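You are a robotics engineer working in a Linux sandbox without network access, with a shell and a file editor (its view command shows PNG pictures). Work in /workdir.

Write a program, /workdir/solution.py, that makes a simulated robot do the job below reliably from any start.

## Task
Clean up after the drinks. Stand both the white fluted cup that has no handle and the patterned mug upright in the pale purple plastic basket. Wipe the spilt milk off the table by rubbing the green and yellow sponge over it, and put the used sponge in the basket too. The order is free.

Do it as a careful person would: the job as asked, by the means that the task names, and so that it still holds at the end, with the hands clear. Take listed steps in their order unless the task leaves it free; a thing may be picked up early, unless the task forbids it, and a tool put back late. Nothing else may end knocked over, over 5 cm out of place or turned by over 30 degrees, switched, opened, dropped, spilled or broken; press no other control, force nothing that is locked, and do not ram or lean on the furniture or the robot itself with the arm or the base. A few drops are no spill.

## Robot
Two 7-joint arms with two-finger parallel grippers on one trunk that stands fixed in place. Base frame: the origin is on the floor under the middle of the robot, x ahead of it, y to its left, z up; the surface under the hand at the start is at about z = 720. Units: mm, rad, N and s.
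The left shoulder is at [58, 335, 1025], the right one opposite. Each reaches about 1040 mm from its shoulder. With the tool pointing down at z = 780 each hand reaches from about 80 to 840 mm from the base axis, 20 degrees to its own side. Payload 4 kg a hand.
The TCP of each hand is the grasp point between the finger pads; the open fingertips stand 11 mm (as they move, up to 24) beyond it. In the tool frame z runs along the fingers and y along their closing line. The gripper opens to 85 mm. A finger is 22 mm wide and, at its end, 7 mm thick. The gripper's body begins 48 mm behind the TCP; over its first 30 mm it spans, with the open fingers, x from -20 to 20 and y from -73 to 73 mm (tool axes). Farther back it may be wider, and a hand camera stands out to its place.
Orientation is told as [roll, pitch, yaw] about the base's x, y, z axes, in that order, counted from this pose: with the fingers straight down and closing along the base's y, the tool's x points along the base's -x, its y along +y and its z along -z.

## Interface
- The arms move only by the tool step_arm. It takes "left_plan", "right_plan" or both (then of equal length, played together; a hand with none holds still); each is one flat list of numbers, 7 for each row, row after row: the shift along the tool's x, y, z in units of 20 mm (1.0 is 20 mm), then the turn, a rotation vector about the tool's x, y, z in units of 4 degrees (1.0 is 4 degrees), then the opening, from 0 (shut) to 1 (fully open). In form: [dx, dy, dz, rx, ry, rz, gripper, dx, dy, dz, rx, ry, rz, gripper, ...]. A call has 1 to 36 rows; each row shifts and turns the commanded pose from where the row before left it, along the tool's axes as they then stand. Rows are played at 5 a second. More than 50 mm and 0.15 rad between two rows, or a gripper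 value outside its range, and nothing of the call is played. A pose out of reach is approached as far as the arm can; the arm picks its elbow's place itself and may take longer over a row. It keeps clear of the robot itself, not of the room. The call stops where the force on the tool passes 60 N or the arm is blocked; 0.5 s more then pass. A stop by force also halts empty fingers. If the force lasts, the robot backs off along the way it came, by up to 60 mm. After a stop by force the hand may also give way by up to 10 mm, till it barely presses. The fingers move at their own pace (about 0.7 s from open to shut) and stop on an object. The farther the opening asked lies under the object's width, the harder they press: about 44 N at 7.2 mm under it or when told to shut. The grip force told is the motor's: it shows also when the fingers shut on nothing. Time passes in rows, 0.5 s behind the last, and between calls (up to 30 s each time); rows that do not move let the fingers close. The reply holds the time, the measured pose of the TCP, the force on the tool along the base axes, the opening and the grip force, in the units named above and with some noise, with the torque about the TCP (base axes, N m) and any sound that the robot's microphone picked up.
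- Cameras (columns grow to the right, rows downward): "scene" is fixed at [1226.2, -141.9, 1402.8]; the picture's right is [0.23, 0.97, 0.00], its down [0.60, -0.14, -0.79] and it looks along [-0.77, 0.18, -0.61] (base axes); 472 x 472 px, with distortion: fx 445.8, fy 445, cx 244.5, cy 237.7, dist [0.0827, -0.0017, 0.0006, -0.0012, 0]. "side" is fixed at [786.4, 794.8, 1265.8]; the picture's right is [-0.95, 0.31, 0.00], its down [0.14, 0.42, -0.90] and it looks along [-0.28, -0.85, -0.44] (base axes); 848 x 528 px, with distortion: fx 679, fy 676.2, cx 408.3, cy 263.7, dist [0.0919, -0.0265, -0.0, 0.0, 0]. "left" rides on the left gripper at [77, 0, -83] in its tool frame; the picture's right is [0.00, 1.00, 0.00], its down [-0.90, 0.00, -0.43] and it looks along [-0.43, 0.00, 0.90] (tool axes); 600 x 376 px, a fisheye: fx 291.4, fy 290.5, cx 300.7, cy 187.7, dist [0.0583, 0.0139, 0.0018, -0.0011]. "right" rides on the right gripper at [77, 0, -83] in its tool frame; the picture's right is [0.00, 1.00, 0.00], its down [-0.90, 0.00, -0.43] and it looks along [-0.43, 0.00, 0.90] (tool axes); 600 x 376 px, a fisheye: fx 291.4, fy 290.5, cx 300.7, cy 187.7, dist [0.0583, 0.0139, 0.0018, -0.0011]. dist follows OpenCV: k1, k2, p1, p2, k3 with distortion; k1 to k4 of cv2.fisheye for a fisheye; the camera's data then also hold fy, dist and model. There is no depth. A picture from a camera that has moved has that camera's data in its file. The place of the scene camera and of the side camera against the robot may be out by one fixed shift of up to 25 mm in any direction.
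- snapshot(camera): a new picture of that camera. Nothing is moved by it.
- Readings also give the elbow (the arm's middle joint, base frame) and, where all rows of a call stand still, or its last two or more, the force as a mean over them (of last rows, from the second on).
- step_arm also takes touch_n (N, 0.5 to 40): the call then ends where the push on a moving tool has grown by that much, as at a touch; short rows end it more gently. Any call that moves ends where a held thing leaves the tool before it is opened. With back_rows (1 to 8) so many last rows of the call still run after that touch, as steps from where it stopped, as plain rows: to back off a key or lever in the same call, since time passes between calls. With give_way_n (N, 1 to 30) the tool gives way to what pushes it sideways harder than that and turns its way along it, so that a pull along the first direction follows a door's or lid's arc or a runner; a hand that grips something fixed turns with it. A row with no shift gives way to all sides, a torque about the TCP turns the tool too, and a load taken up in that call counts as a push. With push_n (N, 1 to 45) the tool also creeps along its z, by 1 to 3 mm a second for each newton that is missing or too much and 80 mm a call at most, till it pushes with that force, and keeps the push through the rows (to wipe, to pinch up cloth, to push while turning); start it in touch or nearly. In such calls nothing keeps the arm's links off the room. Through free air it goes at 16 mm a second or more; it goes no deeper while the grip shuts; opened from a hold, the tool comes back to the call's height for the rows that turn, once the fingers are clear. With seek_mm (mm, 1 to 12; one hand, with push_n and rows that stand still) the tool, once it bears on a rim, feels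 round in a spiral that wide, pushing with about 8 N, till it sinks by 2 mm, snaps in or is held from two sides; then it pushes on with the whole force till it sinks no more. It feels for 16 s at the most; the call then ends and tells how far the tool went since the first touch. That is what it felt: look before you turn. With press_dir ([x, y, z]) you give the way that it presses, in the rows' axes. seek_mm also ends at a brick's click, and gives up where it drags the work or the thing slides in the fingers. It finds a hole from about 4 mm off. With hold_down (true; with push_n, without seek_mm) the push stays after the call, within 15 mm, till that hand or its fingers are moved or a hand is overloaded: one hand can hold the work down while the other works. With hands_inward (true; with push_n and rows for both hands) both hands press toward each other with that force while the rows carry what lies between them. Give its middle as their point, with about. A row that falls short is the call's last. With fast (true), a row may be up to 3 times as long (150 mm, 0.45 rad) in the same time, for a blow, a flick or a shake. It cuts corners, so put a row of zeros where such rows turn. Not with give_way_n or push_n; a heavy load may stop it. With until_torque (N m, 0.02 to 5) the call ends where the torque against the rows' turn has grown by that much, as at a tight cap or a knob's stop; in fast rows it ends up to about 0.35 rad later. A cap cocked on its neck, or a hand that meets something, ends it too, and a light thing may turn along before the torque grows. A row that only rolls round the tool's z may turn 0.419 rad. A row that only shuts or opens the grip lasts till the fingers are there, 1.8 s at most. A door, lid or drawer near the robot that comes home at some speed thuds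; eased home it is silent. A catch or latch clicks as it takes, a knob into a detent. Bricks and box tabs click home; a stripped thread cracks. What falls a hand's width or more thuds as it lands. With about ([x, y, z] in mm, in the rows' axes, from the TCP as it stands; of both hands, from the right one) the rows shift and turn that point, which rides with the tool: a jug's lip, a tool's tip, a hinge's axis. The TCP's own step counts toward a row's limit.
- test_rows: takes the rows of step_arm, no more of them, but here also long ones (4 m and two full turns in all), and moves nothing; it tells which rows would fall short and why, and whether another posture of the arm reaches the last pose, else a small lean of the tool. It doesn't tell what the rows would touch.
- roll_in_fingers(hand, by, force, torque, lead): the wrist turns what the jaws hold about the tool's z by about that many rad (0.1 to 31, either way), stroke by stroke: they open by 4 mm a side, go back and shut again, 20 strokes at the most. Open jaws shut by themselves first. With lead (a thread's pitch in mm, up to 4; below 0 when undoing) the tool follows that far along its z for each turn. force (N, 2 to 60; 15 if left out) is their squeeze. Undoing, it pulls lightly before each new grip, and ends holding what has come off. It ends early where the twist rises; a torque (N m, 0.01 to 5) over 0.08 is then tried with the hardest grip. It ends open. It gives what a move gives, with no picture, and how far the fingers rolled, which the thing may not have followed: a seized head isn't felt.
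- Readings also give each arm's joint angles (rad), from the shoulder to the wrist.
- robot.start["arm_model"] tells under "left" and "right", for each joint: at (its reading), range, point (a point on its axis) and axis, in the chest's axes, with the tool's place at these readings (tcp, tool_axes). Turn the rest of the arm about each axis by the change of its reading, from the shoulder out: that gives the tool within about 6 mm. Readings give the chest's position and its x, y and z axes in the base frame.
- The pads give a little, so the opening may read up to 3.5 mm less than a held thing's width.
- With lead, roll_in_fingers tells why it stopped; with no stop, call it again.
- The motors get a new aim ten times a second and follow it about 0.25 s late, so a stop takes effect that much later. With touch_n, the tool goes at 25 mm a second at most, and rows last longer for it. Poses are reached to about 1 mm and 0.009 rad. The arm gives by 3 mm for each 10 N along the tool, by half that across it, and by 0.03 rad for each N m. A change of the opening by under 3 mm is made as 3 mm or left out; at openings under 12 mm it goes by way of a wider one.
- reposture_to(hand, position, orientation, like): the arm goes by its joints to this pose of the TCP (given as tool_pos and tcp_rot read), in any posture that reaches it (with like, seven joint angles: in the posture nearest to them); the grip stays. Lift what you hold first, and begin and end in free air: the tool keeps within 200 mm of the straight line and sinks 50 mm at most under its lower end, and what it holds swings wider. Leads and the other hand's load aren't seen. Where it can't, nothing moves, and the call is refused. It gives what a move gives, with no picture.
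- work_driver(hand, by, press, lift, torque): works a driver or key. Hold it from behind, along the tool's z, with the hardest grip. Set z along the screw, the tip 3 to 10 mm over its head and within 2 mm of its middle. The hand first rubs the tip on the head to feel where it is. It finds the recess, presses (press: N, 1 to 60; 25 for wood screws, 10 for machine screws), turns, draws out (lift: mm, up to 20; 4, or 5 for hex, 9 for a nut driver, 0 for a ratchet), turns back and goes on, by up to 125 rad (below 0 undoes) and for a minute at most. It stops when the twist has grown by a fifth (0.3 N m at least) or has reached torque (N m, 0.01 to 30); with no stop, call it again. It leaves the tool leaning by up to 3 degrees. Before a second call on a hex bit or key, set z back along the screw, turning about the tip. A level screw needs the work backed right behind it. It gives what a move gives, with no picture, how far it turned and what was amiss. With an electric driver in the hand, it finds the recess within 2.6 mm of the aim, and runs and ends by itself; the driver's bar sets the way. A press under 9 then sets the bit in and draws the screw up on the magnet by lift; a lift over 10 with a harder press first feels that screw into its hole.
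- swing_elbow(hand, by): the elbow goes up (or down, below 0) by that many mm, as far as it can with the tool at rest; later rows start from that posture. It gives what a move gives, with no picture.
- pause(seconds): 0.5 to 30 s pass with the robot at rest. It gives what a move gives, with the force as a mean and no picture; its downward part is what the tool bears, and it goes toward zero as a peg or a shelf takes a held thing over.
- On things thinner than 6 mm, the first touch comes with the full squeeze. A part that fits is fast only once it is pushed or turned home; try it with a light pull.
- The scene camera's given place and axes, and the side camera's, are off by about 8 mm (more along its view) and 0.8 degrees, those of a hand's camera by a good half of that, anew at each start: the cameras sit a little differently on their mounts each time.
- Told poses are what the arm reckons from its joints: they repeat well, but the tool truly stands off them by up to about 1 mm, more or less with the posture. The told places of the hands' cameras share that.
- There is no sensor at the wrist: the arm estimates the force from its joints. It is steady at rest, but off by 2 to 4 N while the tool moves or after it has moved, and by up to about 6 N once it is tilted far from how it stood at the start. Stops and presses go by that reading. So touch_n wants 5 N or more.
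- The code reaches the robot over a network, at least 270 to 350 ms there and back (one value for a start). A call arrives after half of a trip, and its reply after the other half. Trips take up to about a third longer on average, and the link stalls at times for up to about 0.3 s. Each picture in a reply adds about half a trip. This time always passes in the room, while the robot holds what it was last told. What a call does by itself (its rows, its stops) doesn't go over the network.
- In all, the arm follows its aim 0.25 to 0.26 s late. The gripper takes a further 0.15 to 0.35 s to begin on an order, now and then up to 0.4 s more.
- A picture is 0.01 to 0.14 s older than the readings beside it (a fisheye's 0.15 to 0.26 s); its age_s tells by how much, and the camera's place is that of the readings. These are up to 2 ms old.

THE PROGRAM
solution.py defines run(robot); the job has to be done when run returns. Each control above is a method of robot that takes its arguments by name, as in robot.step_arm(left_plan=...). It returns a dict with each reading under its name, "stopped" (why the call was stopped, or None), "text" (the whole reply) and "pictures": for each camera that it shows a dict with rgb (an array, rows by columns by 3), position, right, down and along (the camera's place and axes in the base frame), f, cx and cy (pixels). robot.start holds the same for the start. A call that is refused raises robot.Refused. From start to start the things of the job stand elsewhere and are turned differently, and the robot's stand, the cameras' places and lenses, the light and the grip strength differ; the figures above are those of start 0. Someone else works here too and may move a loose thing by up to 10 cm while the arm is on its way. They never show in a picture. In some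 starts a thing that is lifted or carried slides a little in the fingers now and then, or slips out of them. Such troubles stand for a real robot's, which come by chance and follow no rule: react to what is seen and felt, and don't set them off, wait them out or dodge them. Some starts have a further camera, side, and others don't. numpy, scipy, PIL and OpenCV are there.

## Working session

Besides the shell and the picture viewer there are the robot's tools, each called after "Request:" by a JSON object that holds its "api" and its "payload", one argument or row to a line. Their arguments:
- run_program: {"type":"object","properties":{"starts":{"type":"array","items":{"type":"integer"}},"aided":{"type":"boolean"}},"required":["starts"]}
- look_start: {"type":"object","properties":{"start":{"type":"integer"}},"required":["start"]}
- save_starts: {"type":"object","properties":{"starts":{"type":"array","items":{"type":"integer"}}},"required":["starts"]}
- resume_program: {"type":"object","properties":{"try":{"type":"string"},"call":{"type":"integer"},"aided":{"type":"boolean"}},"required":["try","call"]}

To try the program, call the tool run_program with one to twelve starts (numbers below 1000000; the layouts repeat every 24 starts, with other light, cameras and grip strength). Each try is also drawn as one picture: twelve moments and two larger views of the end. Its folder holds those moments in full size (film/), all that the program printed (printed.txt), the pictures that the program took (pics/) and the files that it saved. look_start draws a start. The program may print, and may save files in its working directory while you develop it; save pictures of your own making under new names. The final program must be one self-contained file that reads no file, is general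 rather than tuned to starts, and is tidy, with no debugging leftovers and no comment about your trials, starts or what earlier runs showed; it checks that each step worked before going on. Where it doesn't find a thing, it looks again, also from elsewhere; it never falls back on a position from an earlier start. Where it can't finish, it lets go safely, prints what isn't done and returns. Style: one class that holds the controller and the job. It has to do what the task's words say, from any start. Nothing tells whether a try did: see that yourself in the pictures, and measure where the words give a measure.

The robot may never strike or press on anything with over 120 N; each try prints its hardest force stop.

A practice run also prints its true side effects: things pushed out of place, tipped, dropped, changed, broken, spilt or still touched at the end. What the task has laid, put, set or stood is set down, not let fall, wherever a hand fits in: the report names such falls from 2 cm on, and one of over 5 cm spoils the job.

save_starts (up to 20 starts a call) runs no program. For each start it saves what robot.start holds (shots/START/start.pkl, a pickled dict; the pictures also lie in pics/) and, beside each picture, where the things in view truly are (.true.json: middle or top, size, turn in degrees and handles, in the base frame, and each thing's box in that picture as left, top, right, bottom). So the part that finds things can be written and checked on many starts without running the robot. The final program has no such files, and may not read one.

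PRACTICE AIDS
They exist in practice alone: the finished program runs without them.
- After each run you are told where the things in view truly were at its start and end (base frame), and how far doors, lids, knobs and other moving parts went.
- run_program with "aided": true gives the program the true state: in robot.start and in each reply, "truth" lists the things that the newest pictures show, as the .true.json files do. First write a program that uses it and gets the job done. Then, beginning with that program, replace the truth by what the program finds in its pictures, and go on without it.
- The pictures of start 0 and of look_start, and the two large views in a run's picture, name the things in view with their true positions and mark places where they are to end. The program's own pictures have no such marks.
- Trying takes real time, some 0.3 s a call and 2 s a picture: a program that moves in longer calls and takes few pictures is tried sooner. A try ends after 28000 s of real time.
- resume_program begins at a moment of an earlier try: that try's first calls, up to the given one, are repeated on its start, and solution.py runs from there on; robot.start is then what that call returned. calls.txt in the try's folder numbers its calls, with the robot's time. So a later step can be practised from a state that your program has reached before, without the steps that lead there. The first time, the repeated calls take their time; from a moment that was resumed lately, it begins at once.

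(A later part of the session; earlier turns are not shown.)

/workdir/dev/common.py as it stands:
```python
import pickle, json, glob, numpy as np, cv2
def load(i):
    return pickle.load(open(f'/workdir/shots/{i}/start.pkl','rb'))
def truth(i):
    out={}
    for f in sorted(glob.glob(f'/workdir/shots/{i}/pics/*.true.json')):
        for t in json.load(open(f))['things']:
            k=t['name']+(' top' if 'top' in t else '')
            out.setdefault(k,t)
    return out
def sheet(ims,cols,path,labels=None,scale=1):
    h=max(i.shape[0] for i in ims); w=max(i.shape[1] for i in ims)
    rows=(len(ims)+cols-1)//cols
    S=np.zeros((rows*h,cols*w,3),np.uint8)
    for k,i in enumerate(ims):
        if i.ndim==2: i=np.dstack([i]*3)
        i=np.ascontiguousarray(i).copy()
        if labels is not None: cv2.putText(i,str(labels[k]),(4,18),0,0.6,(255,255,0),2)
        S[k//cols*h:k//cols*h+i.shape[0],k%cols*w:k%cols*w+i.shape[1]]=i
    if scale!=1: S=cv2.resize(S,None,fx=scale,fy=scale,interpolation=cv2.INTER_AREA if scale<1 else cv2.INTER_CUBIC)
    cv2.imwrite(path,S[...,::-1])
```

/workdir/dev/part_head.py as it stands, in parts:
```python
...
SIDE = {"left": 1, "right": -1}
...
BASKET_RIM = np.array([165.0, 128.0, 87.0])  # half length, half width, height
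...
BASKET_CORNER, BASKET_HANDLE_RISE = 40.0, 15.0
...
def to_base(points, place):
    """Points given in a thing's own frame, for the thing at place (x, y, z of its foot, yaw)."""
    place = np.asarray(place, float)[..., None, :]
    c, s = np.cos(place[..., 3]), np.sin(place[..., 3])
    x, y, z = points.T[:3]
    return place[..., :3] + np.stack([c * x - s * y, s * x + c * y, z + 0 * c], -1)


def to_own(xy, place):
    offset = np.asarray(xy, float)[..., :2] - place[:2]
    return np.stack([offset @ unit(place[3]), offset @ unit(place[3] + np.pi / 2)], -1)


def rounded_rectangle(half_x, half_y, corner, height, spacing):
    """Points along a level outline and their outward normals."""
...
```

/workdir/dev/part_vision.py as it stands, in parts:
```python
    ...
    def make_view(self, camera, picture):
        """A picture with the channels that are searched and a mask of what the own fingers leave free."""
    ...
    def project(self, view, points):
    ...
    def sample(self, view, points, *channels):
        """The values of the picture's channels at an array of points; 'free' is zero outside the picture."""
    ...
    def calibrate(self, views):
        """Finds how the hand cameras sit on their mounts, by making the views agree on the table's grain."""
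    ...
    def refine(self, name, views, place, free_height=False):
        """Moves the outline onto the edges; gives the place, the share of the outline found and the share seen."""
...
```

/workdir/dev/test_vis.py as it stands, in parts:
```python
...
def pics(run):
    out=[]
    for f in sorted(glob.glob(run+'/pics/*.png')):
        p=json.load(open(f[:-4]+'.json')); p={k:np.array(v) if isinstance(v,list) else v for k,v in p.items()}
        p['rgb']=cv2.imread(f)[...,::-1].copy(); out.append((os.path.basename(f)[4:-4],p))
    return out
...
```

```bash
cd /workdir/dev && python -c "
from common import *
import numpy as np
for i in range(24):
    T=truth(i)
    o=[]
    for n in ('plastic basket','white fluted cup','patterned mug','sponge'):
        t=T[n]; o.append('%4.0f %4.0f %4.0f'%(t['centre'][0],t['centre'][1],t.get('yaw',0)))
    oth=[(k.split()[-1],int(t['centre'][0]),int(t['centre'][1])) for k,t in T.items() if k.split()[-1] in ('bottle','glass','stapler') and 'centre' in t and abs(t['centre'][1])<600]
    print(i,' | '.join(o),*oth, list(load(i)['pictures'].keys())[3:])
T=truth(0)
for k in ('sponge','plastic basket','zip bag','large paper tissue','small paper tissue'): print(T[k])
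print(load(0)['arm_model']['left'])
print([k for k in T])
"
```

```text
0  328  -89    4 |  665  170  175 |  812 -173  169 |  595  269    0 ('bottle', 565, 400) ('glass', 330, 450) ('stapler', 664, 426) ['side']
1  436 -138    0 |  623  251 -127 |  873  -20  150 |  888  197    0 ('glass', 380, 400) ('bottle', 615, 350) ['side']
2  493 -115 -179 |  451  316  -83 |  707 -161   32 |  860  208    0 ('bottle', 565, 400) ('glass', 330, 450) ['side']
3  422 -174   90 |  467  215  -53 |  714    5  -89 |  901  -55    0 ('bottle', 615, 350) ('glass', 380, 400) ('stapler', 714, 376) ['side']
4  403 -202  110 |  495  195 -118 |  853  -41   60 |  778  212    0 ('glass', 330, 350) ('bottle', 565, 300) ('stapler', 664, 326) ['side']
5  479 -161   -1 |  725   97   30 |  779 -194  -16 |  854  158    0 ('bottle', 615, 350) ('glass', 380, 400) ('stapler', 714, 376) ['side']
6  385 -201   85 |  699  119   62 |  705 -304   89 |  556  218    0 ('glass', 330, 350) ('bottle', 565, 300) ['side']
7  404  -98  105 |  478  359   81 |  813   68  -31 |  902  247    0 ('bottle', 565, 400) ('stapler', 664, 426) ('glass', 330, 450) ['side']
8  827  189    1 |  665 -216  -28 |  626  221   95 |  316  -77    0 ('stapler', 485, -326) ('bottle', 585, -300) ['side']
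9  402 -139  -86 |  722  175   88 |  864 -133    8 |  824  320    0 ['side']
10  384 -167   75 |  660  151   83 |  867 -124  -53 |  727   11    0 ('bottle', 565, 350) ('glass', 330, 400) ['side']
11  383 -102  167 |  478  247   34 |  698 -162  112 |  869  165    0 ('bottle', 615, 400) ('glass', 380, 450) ('stapler', 714, 426) ['side']
12  427 -160  170 |  483  365   85 |  657 -108    6 |  906  -14    0 ['side']
13  446 -103   91 |  582  251  -67 |  774 -199 -162 |  908   50    0 ('bottle', 565, 350) ('glass', 330, 400) ['side']
14  466 -162  -76 |  732  139  168 |  772 -149   -3 |  896  182    0 ('glass', 380, 400) ('bottle', 615, 350) ['side']
15  372 -174   90 |  429  145  168 |  631 -163   78 |  856  130    0 ('glass', 330, 400) ('bottle', 565, 350) ['side']
16  369  -71  -12 |  699  254   11 |  836  214    6 |  897   73    0 ('glass', 380, 400) ['side']
17  696  150  170 |  643 -232  -51 |  369  218  -26 |  378 -168    0 ('stapler', 535, -376) ('bottle', 635, -350) ['side']
18  378  -50    4 |  580  234   39 |  940 -112  135 |  836  339    0 ('glass', 380, 400) ('bottle', 615, 350) ('stapler', 714, 376) ['side']
19  434 -155   82 |  586  266   14 |  948 -117 -119 |  933   39    0 ['side']
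20  343  -77   10 |  447  324   73 |  842 -163 -155 |  813  256    0 ('bottle', 565, 400) ('glass', 330, 450) ('stapler', 664, 426) ['side']
21  800  202   77 |  576  -50   17 |  369   50 -179 |  497 -207    0 ('stapler', 586, -326) ('bottle', 685, -300) ['side']
22  451 -138  -81 |  636  295  177 |  854  -75  164 |  887   42    0 ('glass', 380, 450) ('bottle', 615, 400) ['side']
23  779  224  -90 |  666 -288  141 |  435  306  172 |  311   -8    0 ['side']
{'name': 'sponge', 'centre': [595.0, 269.0, 736.0], 'corners': [[548.0, 243.0, 723.0], [637.0, 235.0, 737.0], [642.0, 295.0, 723.0], [553.0, 303.0, 723.0]], 'top_z': 752.0, 'box': [294, 152, 343, 217]}
{'name': 'plastic basket', 'centre': [328.0, -89.0, 771.0], 'size': [257.0, 338.0, 102.0], 'yaw': 4.0, 'tilt': 0, 'foot_top_z': [720.0, 822.0], 'handles': [[317.0, 76.0, 819.0], [339.0, -254.0, 819.0]], 'box': [-61, -118, 206, 141]}
{'name': 'zip bag', 'centre': [347.0, -40.0, 726.0], 'corners': [[254.0, 29.0, 727.0], [264.0, -122.0, 726.0], [435.0, -110.0, 724.0], [423.0, 42.0, 725.0]], 'top_z': 731.0, 'own_corners': [[254.0, 29.0, 727.0], [264.0, -122.0, 726.0], [435.0, -110.0, 724.0], [423.0, 42.0, 725.0]], 'lies_open': 1.0, 'box': [48, -40, 174, 100]}
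{'name': 'large paper tissue', 'centre': [323.0, -65.0, 725.0], 'corners': [[260.0, -27.0, 727.0], [269.0, -114.0, 726.0], [386.0, -102.0, 725.0], [377.0, -15.0, 724.0]], 'top_z': 727.0, 'own_corners': [[260.0, -27.0, 727.0], [269.0, -114.0, 726.0], [386.0, -102.0, 725.0], [377.0, -15.0, 724.0]], 'lies_open': 1.0, 'box': [54, -31, 145, 71]}
{'name': 'small paper tissue', 'centre': [312.0, -22.0, 724.0], 'corners': [[265.0, 5.0, 725.0], [274.0, -59.0, 724.0], [359.0, -49.0, 724.0], [351.0, 16.0, 724.0]], 'top_z': 725.0, 'own_corners': [[265.0, 5.0, 725.0], [274.0, -59.0, 724.0], [359.0, -49.0, 724.0], [351.0, 16.0, 724.0]], 'lies_open': 1.0, 'box': [104, -29, 156, 41]}
{'at': [-0.29845, 0.40055, -0.75712, 1.42052, 0.27437, 1.42681, 2.68414], 'range': [[-3.05433, 3.05433], [-2.19911, 2.19911], [-3.05433, 3.05433], [0.03491, 2.53073], [-3.05433, 3.05433], [-2.04204, 2.04204], [-3.05433, 3.05433]], 'point': [[60.0, 330.0, -128.4], [58.4, 335.1, 0.0], [135.0, 365.4, 193.7], [210.9, 383.9, 389.2], [393.5, 287.1, 361.2], [487.4, 240.6, 346.1], [487.5, 240.4, 178.6]], 'axis': [[0.0, 0.0, -1.0], [-0.294, 0.9558, 0.0], [0.3727, 0.1147, 0.9208], [0.3908, 0.8806, -0.2679], [0.8879, -0.4374, -0.1424], [0.4419, 0.897, 0.0003], [0.001, -0.0001, -1.0]], 'slides': [False, False, False, False, False, False, False], 'tcp': [487.7, 240.4, 36.6], 'tool_axes': [[-1.0, 0.0002, -0.001], [0.0002, 1.0, -0.0001], [0.001, -0.0001, -1.0]]}
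['white fluted cup', 'plastic basket top', 'patterned mug', 'sponge', 'plastic basket', 'tiny off-white bottle cap', 'tiny off-white bottle', 'zip bag', 'large paper tissue', 'drinking glass', 'small paper tissue', 'steel stapler', 'steel stapler arm']
```

```bash
cd /workdir/dev && python -c "
from common import *
import cv2
fs=['003_start0/pics/%s.png'%n for n in ('017_left','019_left','021_left','024_left','027_left','031_left','036_right','039_right','041_right')]
sheet([cv2.imread('../runs/'+f)[...,::-1] for f in fs],3,'a.png',[f[-13:] for f in fs])
"; cat ../runs/003_start0/calls.txt | cut -c1-150 | head -70; tail -30 ../runs/003_start0/printed.txt | cut -c1-220
```

```text
1 3.1 s step_arm
2 6.4 s step_arm
3 9.7 s step_arm
4 13.0 s step_arm
5 13.4 s snapshot
6 13.9 s snapshot
7 14.5 s snapshot
8 15.0 s snapshot
9 15.6 s test_rows
10 15.9 s test_rows
11 16.3 s test_rows
12 19.7 s step_arm
13 22.1 s step_arm
14 22.5 s snapshot
15 24.4 s step_arm
16 24.8 s snapshot
17 26.3 s step_arm
18 26.6 s snapshot
19 30.1 s step_arm
20 30.6 s snapshot
21 36.9 s step_arm
22 37.3 s snapshot
23 37.9 s snapshot
24 38.4 s snapshot
25 40.2 s step_arm
26 40.6 s snapshot
27 42.0 s step_arm
28 45.1 s step_arm
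29 47.7 s step_arm
30 48.1 s snapshot
31 50.3 s step_arm
32 50.7 s snapshot
33 53.1 s step_arm
34 53.4 s snapshot
35 55.9 s step_arm
36 56.3 s snapshot
37 56.8 s snapshot
38 57.4 s snapshot
39 62.4 s step_arm
40 67.8 s step_arm
41 68.2 s snapshot
42 70.1 s step_arm
43 70.5 s snapshot
44 72.6 s step_arm
45 72.9 s snapshot
46 75.7 s step_arm
47 76.1 s snapshot
snap 6 left cup real 0.9
left 8 rows t 30.1 pos [569.5, 169.5, 850.9] F [-0.6, 0.9, -2.7] gap 85.1 0.1 q [1.21, 1.005, 0.899, 2.4, -0.063, -0.82, -0.864] stop None pics [] real 2.9
snap 7 left cup real 1.1
left 5 rows t 36.9 pos [554.9, 233.8, 842.3] F [3.3, 1.1, -4.6] gap 85.1 0.0 q [-0.73, 1.396, -0.585, 2.429, 0.745, -1.321, 0.859] stop None pics [] real 5.2
snap 8 left cup real 1.1
snap 9 side  real 1.1
snap 10 scene  real 0.8
left 8 rows t 40.2 pos [546.9, 225.7, 857.0] F [2.4, 2.2, -4.3] gap 85.1 0.1 q [-0.752, 1.379, -0.86, 2.532, 0.328, -1.269, 1.047] stop None pics [] real 1.5
snap 11 left milk real 0.9
left 10 rows t 42.0 pos [547.2, 226.2, 858.0] F [2.2, 0.4, -1.7] gap 85.1 0.0 q [-0.803, 1.436, -0.939, 2.531, 0.284, -1.229, 1.147] stop None pics [] real 1.3
right 7 rows t 45.1 pos [499.2, -251.3, 1001.4] F [0.1, -0.2, -0.7] gap 85.1 0.0 q [0.154, 0.367, -0.031, 1.55, 0.014, 1.223, -0.188] stop None pics [] real 2.7
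right 9 rows t 47.7 pos [787.7, -175.5, 861.1] F [0.1, -0.9, 0.6] gap 85.1 0.0 q [0.194, 0.913, -0.042, 1.124, 0.075, 0.668, -0.086] stop None pics [] real 2.4
snap 12 right mug real 0.9
right 2 rows t 50.3 pos [758.1, -182.2, 922.8] F [-0.1, 0.1, 0.5] gap 85.1 0.1 q [0.188, 0.771, -0.047, 1.206, 0.072, 0.726, -0.086] stop None pics [] real 1.7
snap 13 right mug real 1.0
right 4 rows t 53.1 pos [736.2, -186.2, 870.1] F [-0.7, -0.6, 0.3] gap 85.1 0.1 q [0.316, 0.745, 0.134, 1.833, 0.082, -0.302, -0.169] stop None pics [] real 1.9
snap 14 right mug real 0.9
right 6 rows t 55.9 pos [713.6, -255.2, 854.6] F [-0.2, -0.3, 0.6] gap 85.1 0.1 q [-0.34, 1.103, -0.086, 1.845, 1.033, -1.229, -0.131] stop None pics [] real 2.0
snap 15 right mug real 1.3
snap 16 side  real 1.1
snap 17 scene  real 0.8
right 11 rows t 62.4 pos [599.2, -201.0, 999.1] F [-0.5, -0.1, -0.5] gap 85.1 0.0 q [0.607, 0.689, 0.756, 1.157, 2.691, -1.452, -3.061] stop None pics [] real 4.2
right 9 rows t 67.8 pos [304.7, -93.8, 1022.6] F [0.0, -0.5, -0.3] gap 85.1 0.1 q [1.716, 1.384, 2.653, 2.091, 2.135, -1.984, -2.477] stop None pics [] real 4.6
snap 18 right basket real 1.1
right 4 rows t 70.1 pos [423.8, -90.3, 996.8] F [-0.1, -1.1, -0.3] gap 85.1 0.1 q [1.379, 1.042, 1.897, 1.616, 2.14, -1.831, -2.744] stop None pics [] real 1.5
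snap 19 right basket real 0.9
right 5 rows t 72.6 pos [322.8, -249.5, 995.8] F [-0.4, -0.9, -0.3] gap 85.1 0.1 q [1.445, 0.85, 2.143, 2.079, 2.447, -1.609, -2.269] stop None pics [] real 1.8
snap 20 right basket real 0.9
right 8 rows t 75.7 pos [321.8, 47.9, 994.5] F [0.7, -0.1, -1.7] gap 85.1 0.0 q [1.658, 1.222, 2.075, 1.539, 1.958, -2.051, -3.063] stop None pics [] real 2.5
snap 21 right basket real 1.0
```

View /workdir/dev/a.png

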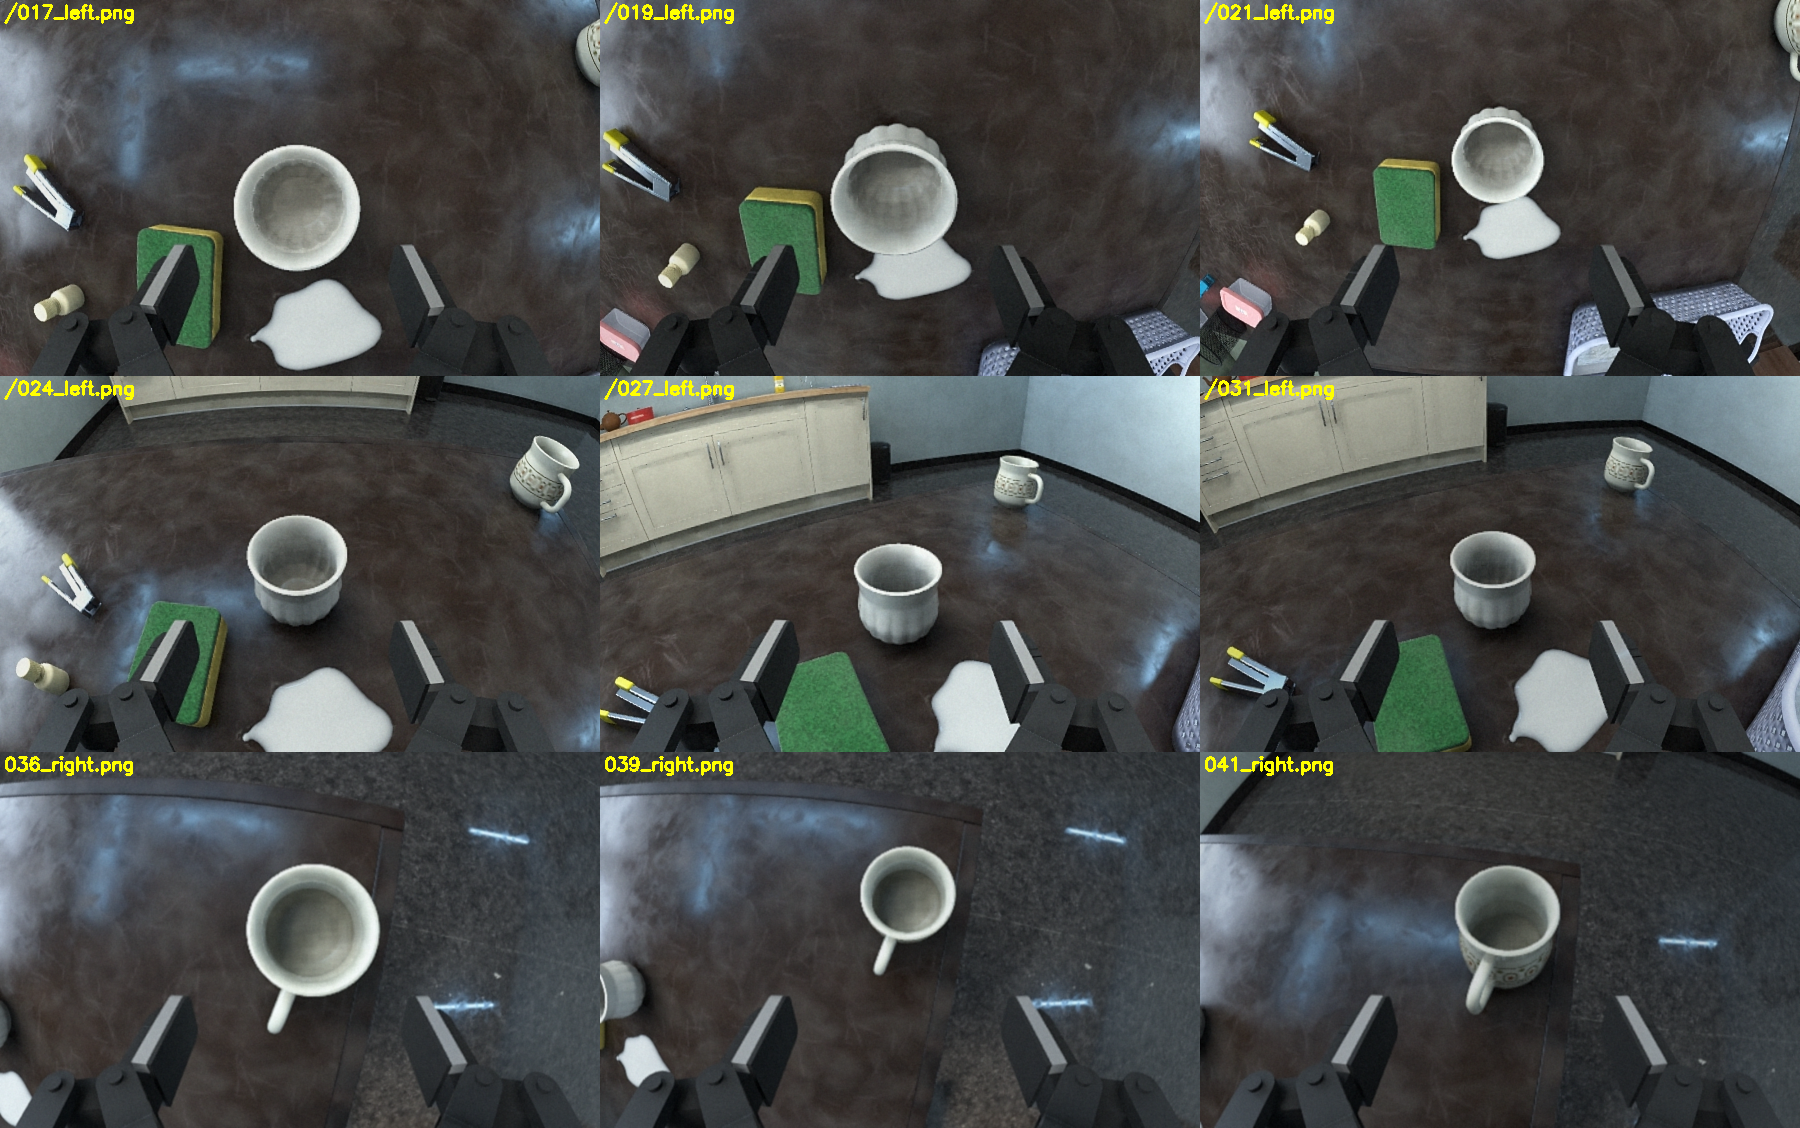

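```bash
cd /workdir/dev && cat > t4.py <<'E'
from test_vis import *
import pickle
D={}
for i in range(12):
    run=f'../runs/006_start{i}'; v=V(); v.mount={c:np.zeros(6) for c in('left','right','scene')}; v.places={}
    views=[v.make_view(c,p) for c,p in pics(run) if c in SIDE]; v.calibrate(views); D[i]=v.mount
    print(i,open(run+'/printed.txt').read().strip()[-140:])
pickle.dump(D,open('mounts.pkl','wb'))
ims=[]
for i in (0,3,5,8):
    run=f'../runs/006_start{i}'; v=V(); v.mount=D[i]; t=truth(i)['sponge']
    c=np.array(t['corners'])[:,:2]; e=max([c[1]-c[0],c[2]-c[1]],key=np.linalg.norm); pl=np.r_[t['centre'][:2],720,np.arctan2(e[1],e[0])]
    x,y=np.meshgrid(np.arange(-65,65,.5),np.arange(-50,50,.5),indexing='ij'); G=to_base(np.c_[x.ravel(),y.ravel(),np.full(x.size,32.)],pl).reshape(*x.shape,3)
    for c,p in pics(run):
        if c not in SIDE: continue
        w=v.make_view(c,p); im=v.sample(w,G,'free')[0]; px=v.project(w,G).astype(np.float32)
        im=cv2.remap(w['rgb'],px,None,cv2.INTER_CUBIC); cv2.rectangle(im,(40,40),(160,220),(255,0,0),1); ims.append(im)
sheet(ims,8,'a.png')
E
python t4.py
```

```text
0  [[-0.9, -0.4, 1.6], [-0.3, 0.6, 0.6]] [0.298, 0.183, -0.047, 1.443, 0.007, 1.51, -0.342] [0.274, 0.192, -0.08, 1.438, 0.016, 1.515, -0.353]
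1 one [[0.1, -0.4, 0.2], [-0.3, 0.0, 0.3]] [0.55, 0.185, 0.267, 1.45, -0.047, 1.511, -0.283] [0.265, 0.19, -0.089, 1.44, 0.019, 1.511, -0.356]
2 [-0.3, -0.2, -0.2], [-0.6, 0.3, 1.0]] [0.276, 0.188, -0.075, 1.443, 0.014, 1.51, -0.351] [0.201, 0.194, -0.171, 1.436, 0.031, 1.517, -0.368]
3  [[-0.2, -0.7, 0.6], [-0.4, 0.4, 0.4]] [0.251, 0.192, -0.108, 1.438, 0.021, 1.513, -0.36] [0.227, 0.192, -0.14, 1.438, 0.028, 1.513, -0.365]
4 [-0.4, -0.1, -0.2], [-0.4, -0.6, 0.3]] [0.12, 0.199, -0.272, 1.438, 0.054, 1.511, -0.393] [0.042, 0.206, -0.377, 1.436, 0.08, 1.511, -0.419]
5 one [[0.2, -0.2, 0.3], [0.5, 0.0, 0.6]] [0.25, 0.192, -0.108, 1.436, 0.023, 1.513, -0.36] [-0.086, 0.229, -0.55, 1.428, 0.12, 1.518, -0.457]
6 [[-0.5, 0.0, 0.4], [-0.8, -0.1, 1.4]] [0.49, 0.183, 0.192, 1.449, -0.031, 1.513, -0.298] [-0.093, 0.227, -0.56, 1.426, 0.124, 1.522, -0.457]
7 [-0.2, -0.3, 1.1], [0.0, 0.3, 1.2]] [-0.117, 0.236, -0.595, 1.422, 0.134, 1.525, -0.475] [0.415, 0.185, 0.101, 1.442, -0.021, 1.515, -0.311]
8 e [[-1.0, -0.5, 0.8], [-0.5, 0.2, -0.2]] [0.356, 0.187, 0.021, 1.442, 0.0, 1.517, -0.337] [0.386, 0.187, 0.059, 1.445, -0.007, 1.513, -0.33]
9 [[-0.6, -0.3, 0.9], [-0.8, -0.1, 0.5]] [0.424, 0.18, 0.113, 1.449, -0.023, 1.51, -0.311] [0.354, 0.182, 0.024, 1.449, -0.005, 1.508, -0.332]
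10 [-0.8, -0.2, 0.0], [-0.3, -0.4, 0.4]] [0.567, 0.183, 0.286, 1.454, -0.047, 1.511, -0.283] [0.086, 0.199, -0.318, 1.44, 0.065, 1.508, -0.403]
11 -0.7, -0.7, 0.9], [-0.2, 0.5, -0.3]] [0.202, 0.194, -0.169, 1.436, 0.033, 1.513, -0.374] [0.405, 0.185, 0.087, 1.445, -0.016, 1.511, -0.316]
```

View /workdir/dev/a.png

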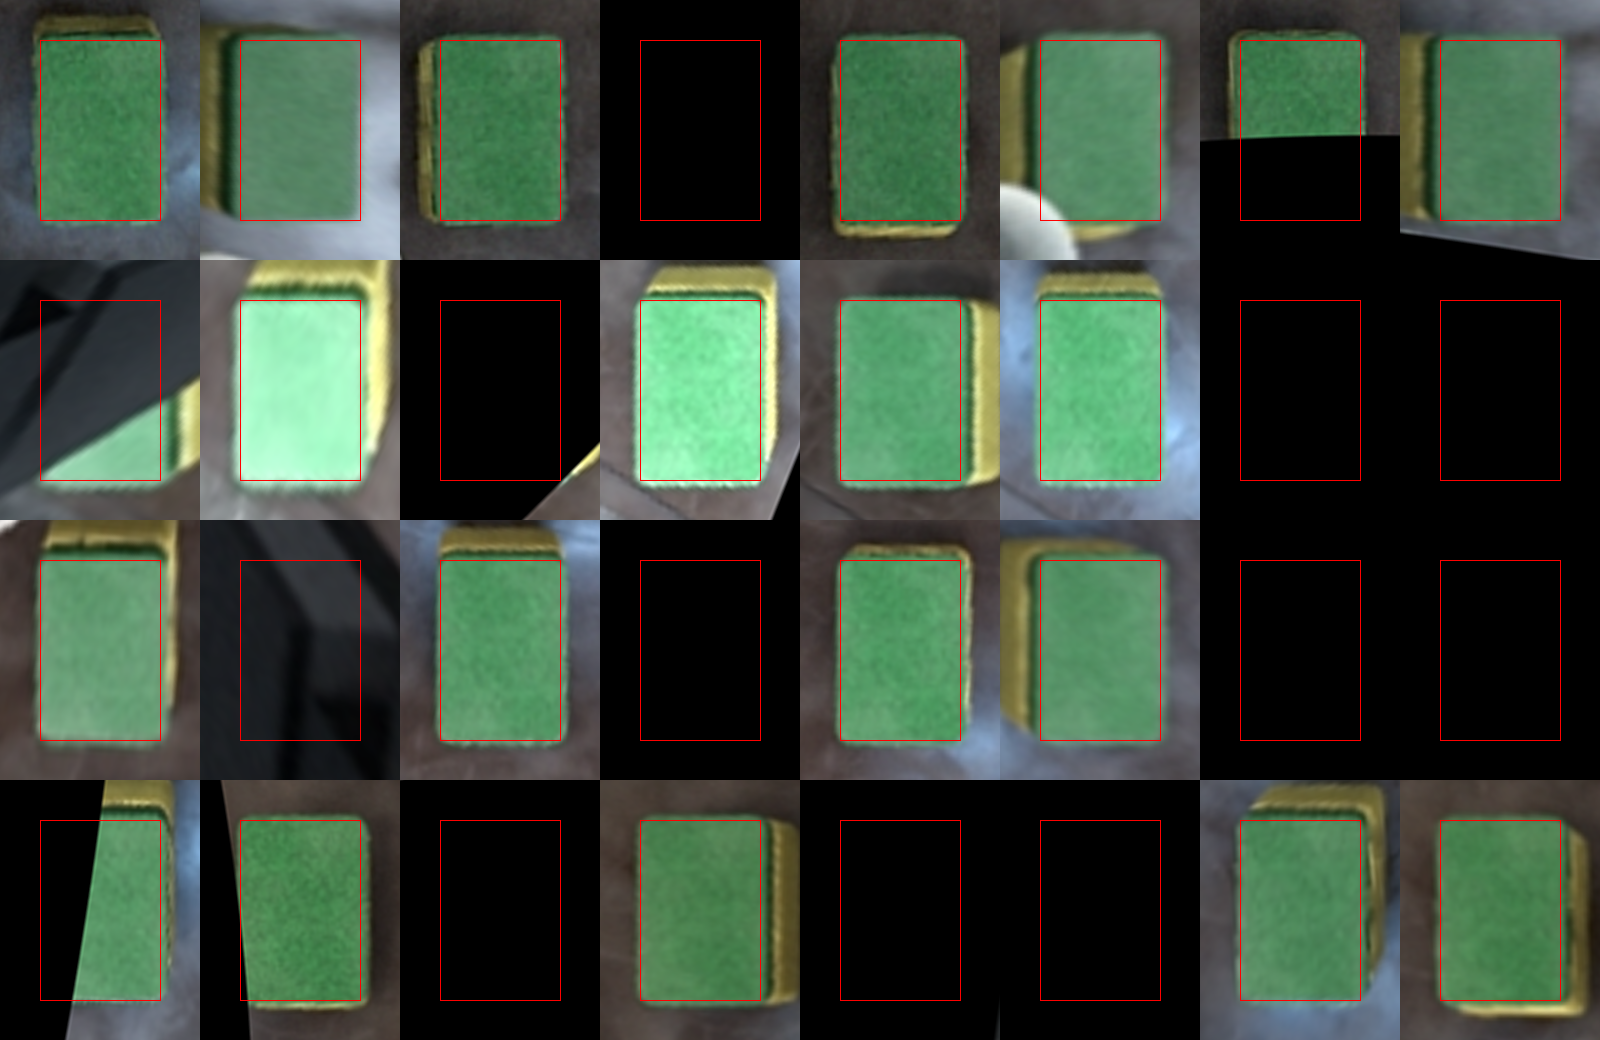

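```bash
cd /workdir/dev && cat > t5.py <<'E'
from test_vis import *
import pickle
D=pickle.load(open('mounts.pkl','rb')); S=[]
for i in range(12):
    run=f'../runs/006_start{i}'; v=V(); v.mount=D[i]; t=truth(i)['sponge']
    c=np.array(t['corners'])[:,:2]; e=max([c[1]-c[0],c[2]-c[1]],key=np.linalg.norm); pl=np.r_[t['centre'][:2],720,np.arctan2(e[1],e[0])]
    S.append((v,[v.make_view(c,p) for c,p in pics(run) if c in SIDE],pl))
for hx,hy,h in((48,33,29),(48.5,33.5,29),(48,33,31),(49,34,28),(47.5,32.5,30)):
    o=(*rounded_rectangle(hx,hy,6.,h,2.),'green'); V.outline=staticmethod(lambda n:o)
    R=[v.refine('sponge',w,pl) for v,w,pl in S]
    E=np.array([r[0]-s[2] for r,s in zip(R,S)])
    E1=[]
    for v,w,pl in S:
        for k in w:
            r=v.refine('sponge',[k],pl)
            if r[2]>.9 and np.hypot(*(k['position'][:2]-pl[:2]))<250: E1.append((np.hypot(*(r[0]-pl)[:2]),r[1]))
    print(hx,hy,h,np.abs(E[:,:2]).max(),np.degrees(np.abs(E[:,3]).max()).round(1),'found',round(min(r[1] for r in R),2),'single',np.max(E1,0)[0].round(1),np.mean(E1,0)[0].round(1),np.min(E1,0)[1].round(2))
ims=[]
for i,(v,views,_) in enumerate(S):
    t=truth(i)['plastic basket']; place=np.r_[t['centre'][:2],720,np.radians(t['yaw']-90)]
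    x, y = np.meshgrid(np.arange(-140.0, 141, 1), np.arange(-100.0, 101, 1), indexing="ij")
    floor = to_base(np.c_[x.ravel(), y.ravel(), np.full(x.size, 5.0)], place).reshape(*x.shape, 3)
    tot=np.zeros((*x.shape,3)); n=np.zeros(x.shape)
    for view in views:
        free=v.sample(view,floor,'free')[0]; sight = view["position"] - floor
        at_rim = to_own(floor + sight * (BASKET_RIM[2] + BASKET_HANDLE_RISE) / sight[..., 2:], place)
        free=(free > 0.99) & (np.abs(at_rim) < BASKET_RIM[:2] - 16).all(-1)
        tot+=free[...,None]*cv2.remap(view['rgb'],v.project(view,floor).astype(np.float32),None,cv2.INTER_LINEAR); n+=free
    ims.append(np.uint8(tot/np.maximum(n,1)[...,None]))
sheet(ims,6,'a.png',range(12))
E
python t5.py
```

```text
48 33 29 1.7347017009702768 0.6 found 0.99 single 2.3 1.1 1.0
48.5 33.5 29 1.5076621837918651 0.4 found 0.99 single 2.5 1.2 1.0
48 33 31 2.1938759682572595 0.5 found 0.96 single 1.9 1.0 1.0
49 34 28 2.2375143673392834 0.4 found 0.98 single 2.8 1.6 1.0
47.5 32.5 30 2.128920029271711 0.7 found 0.99 single 2.2 1.1 1.0
```

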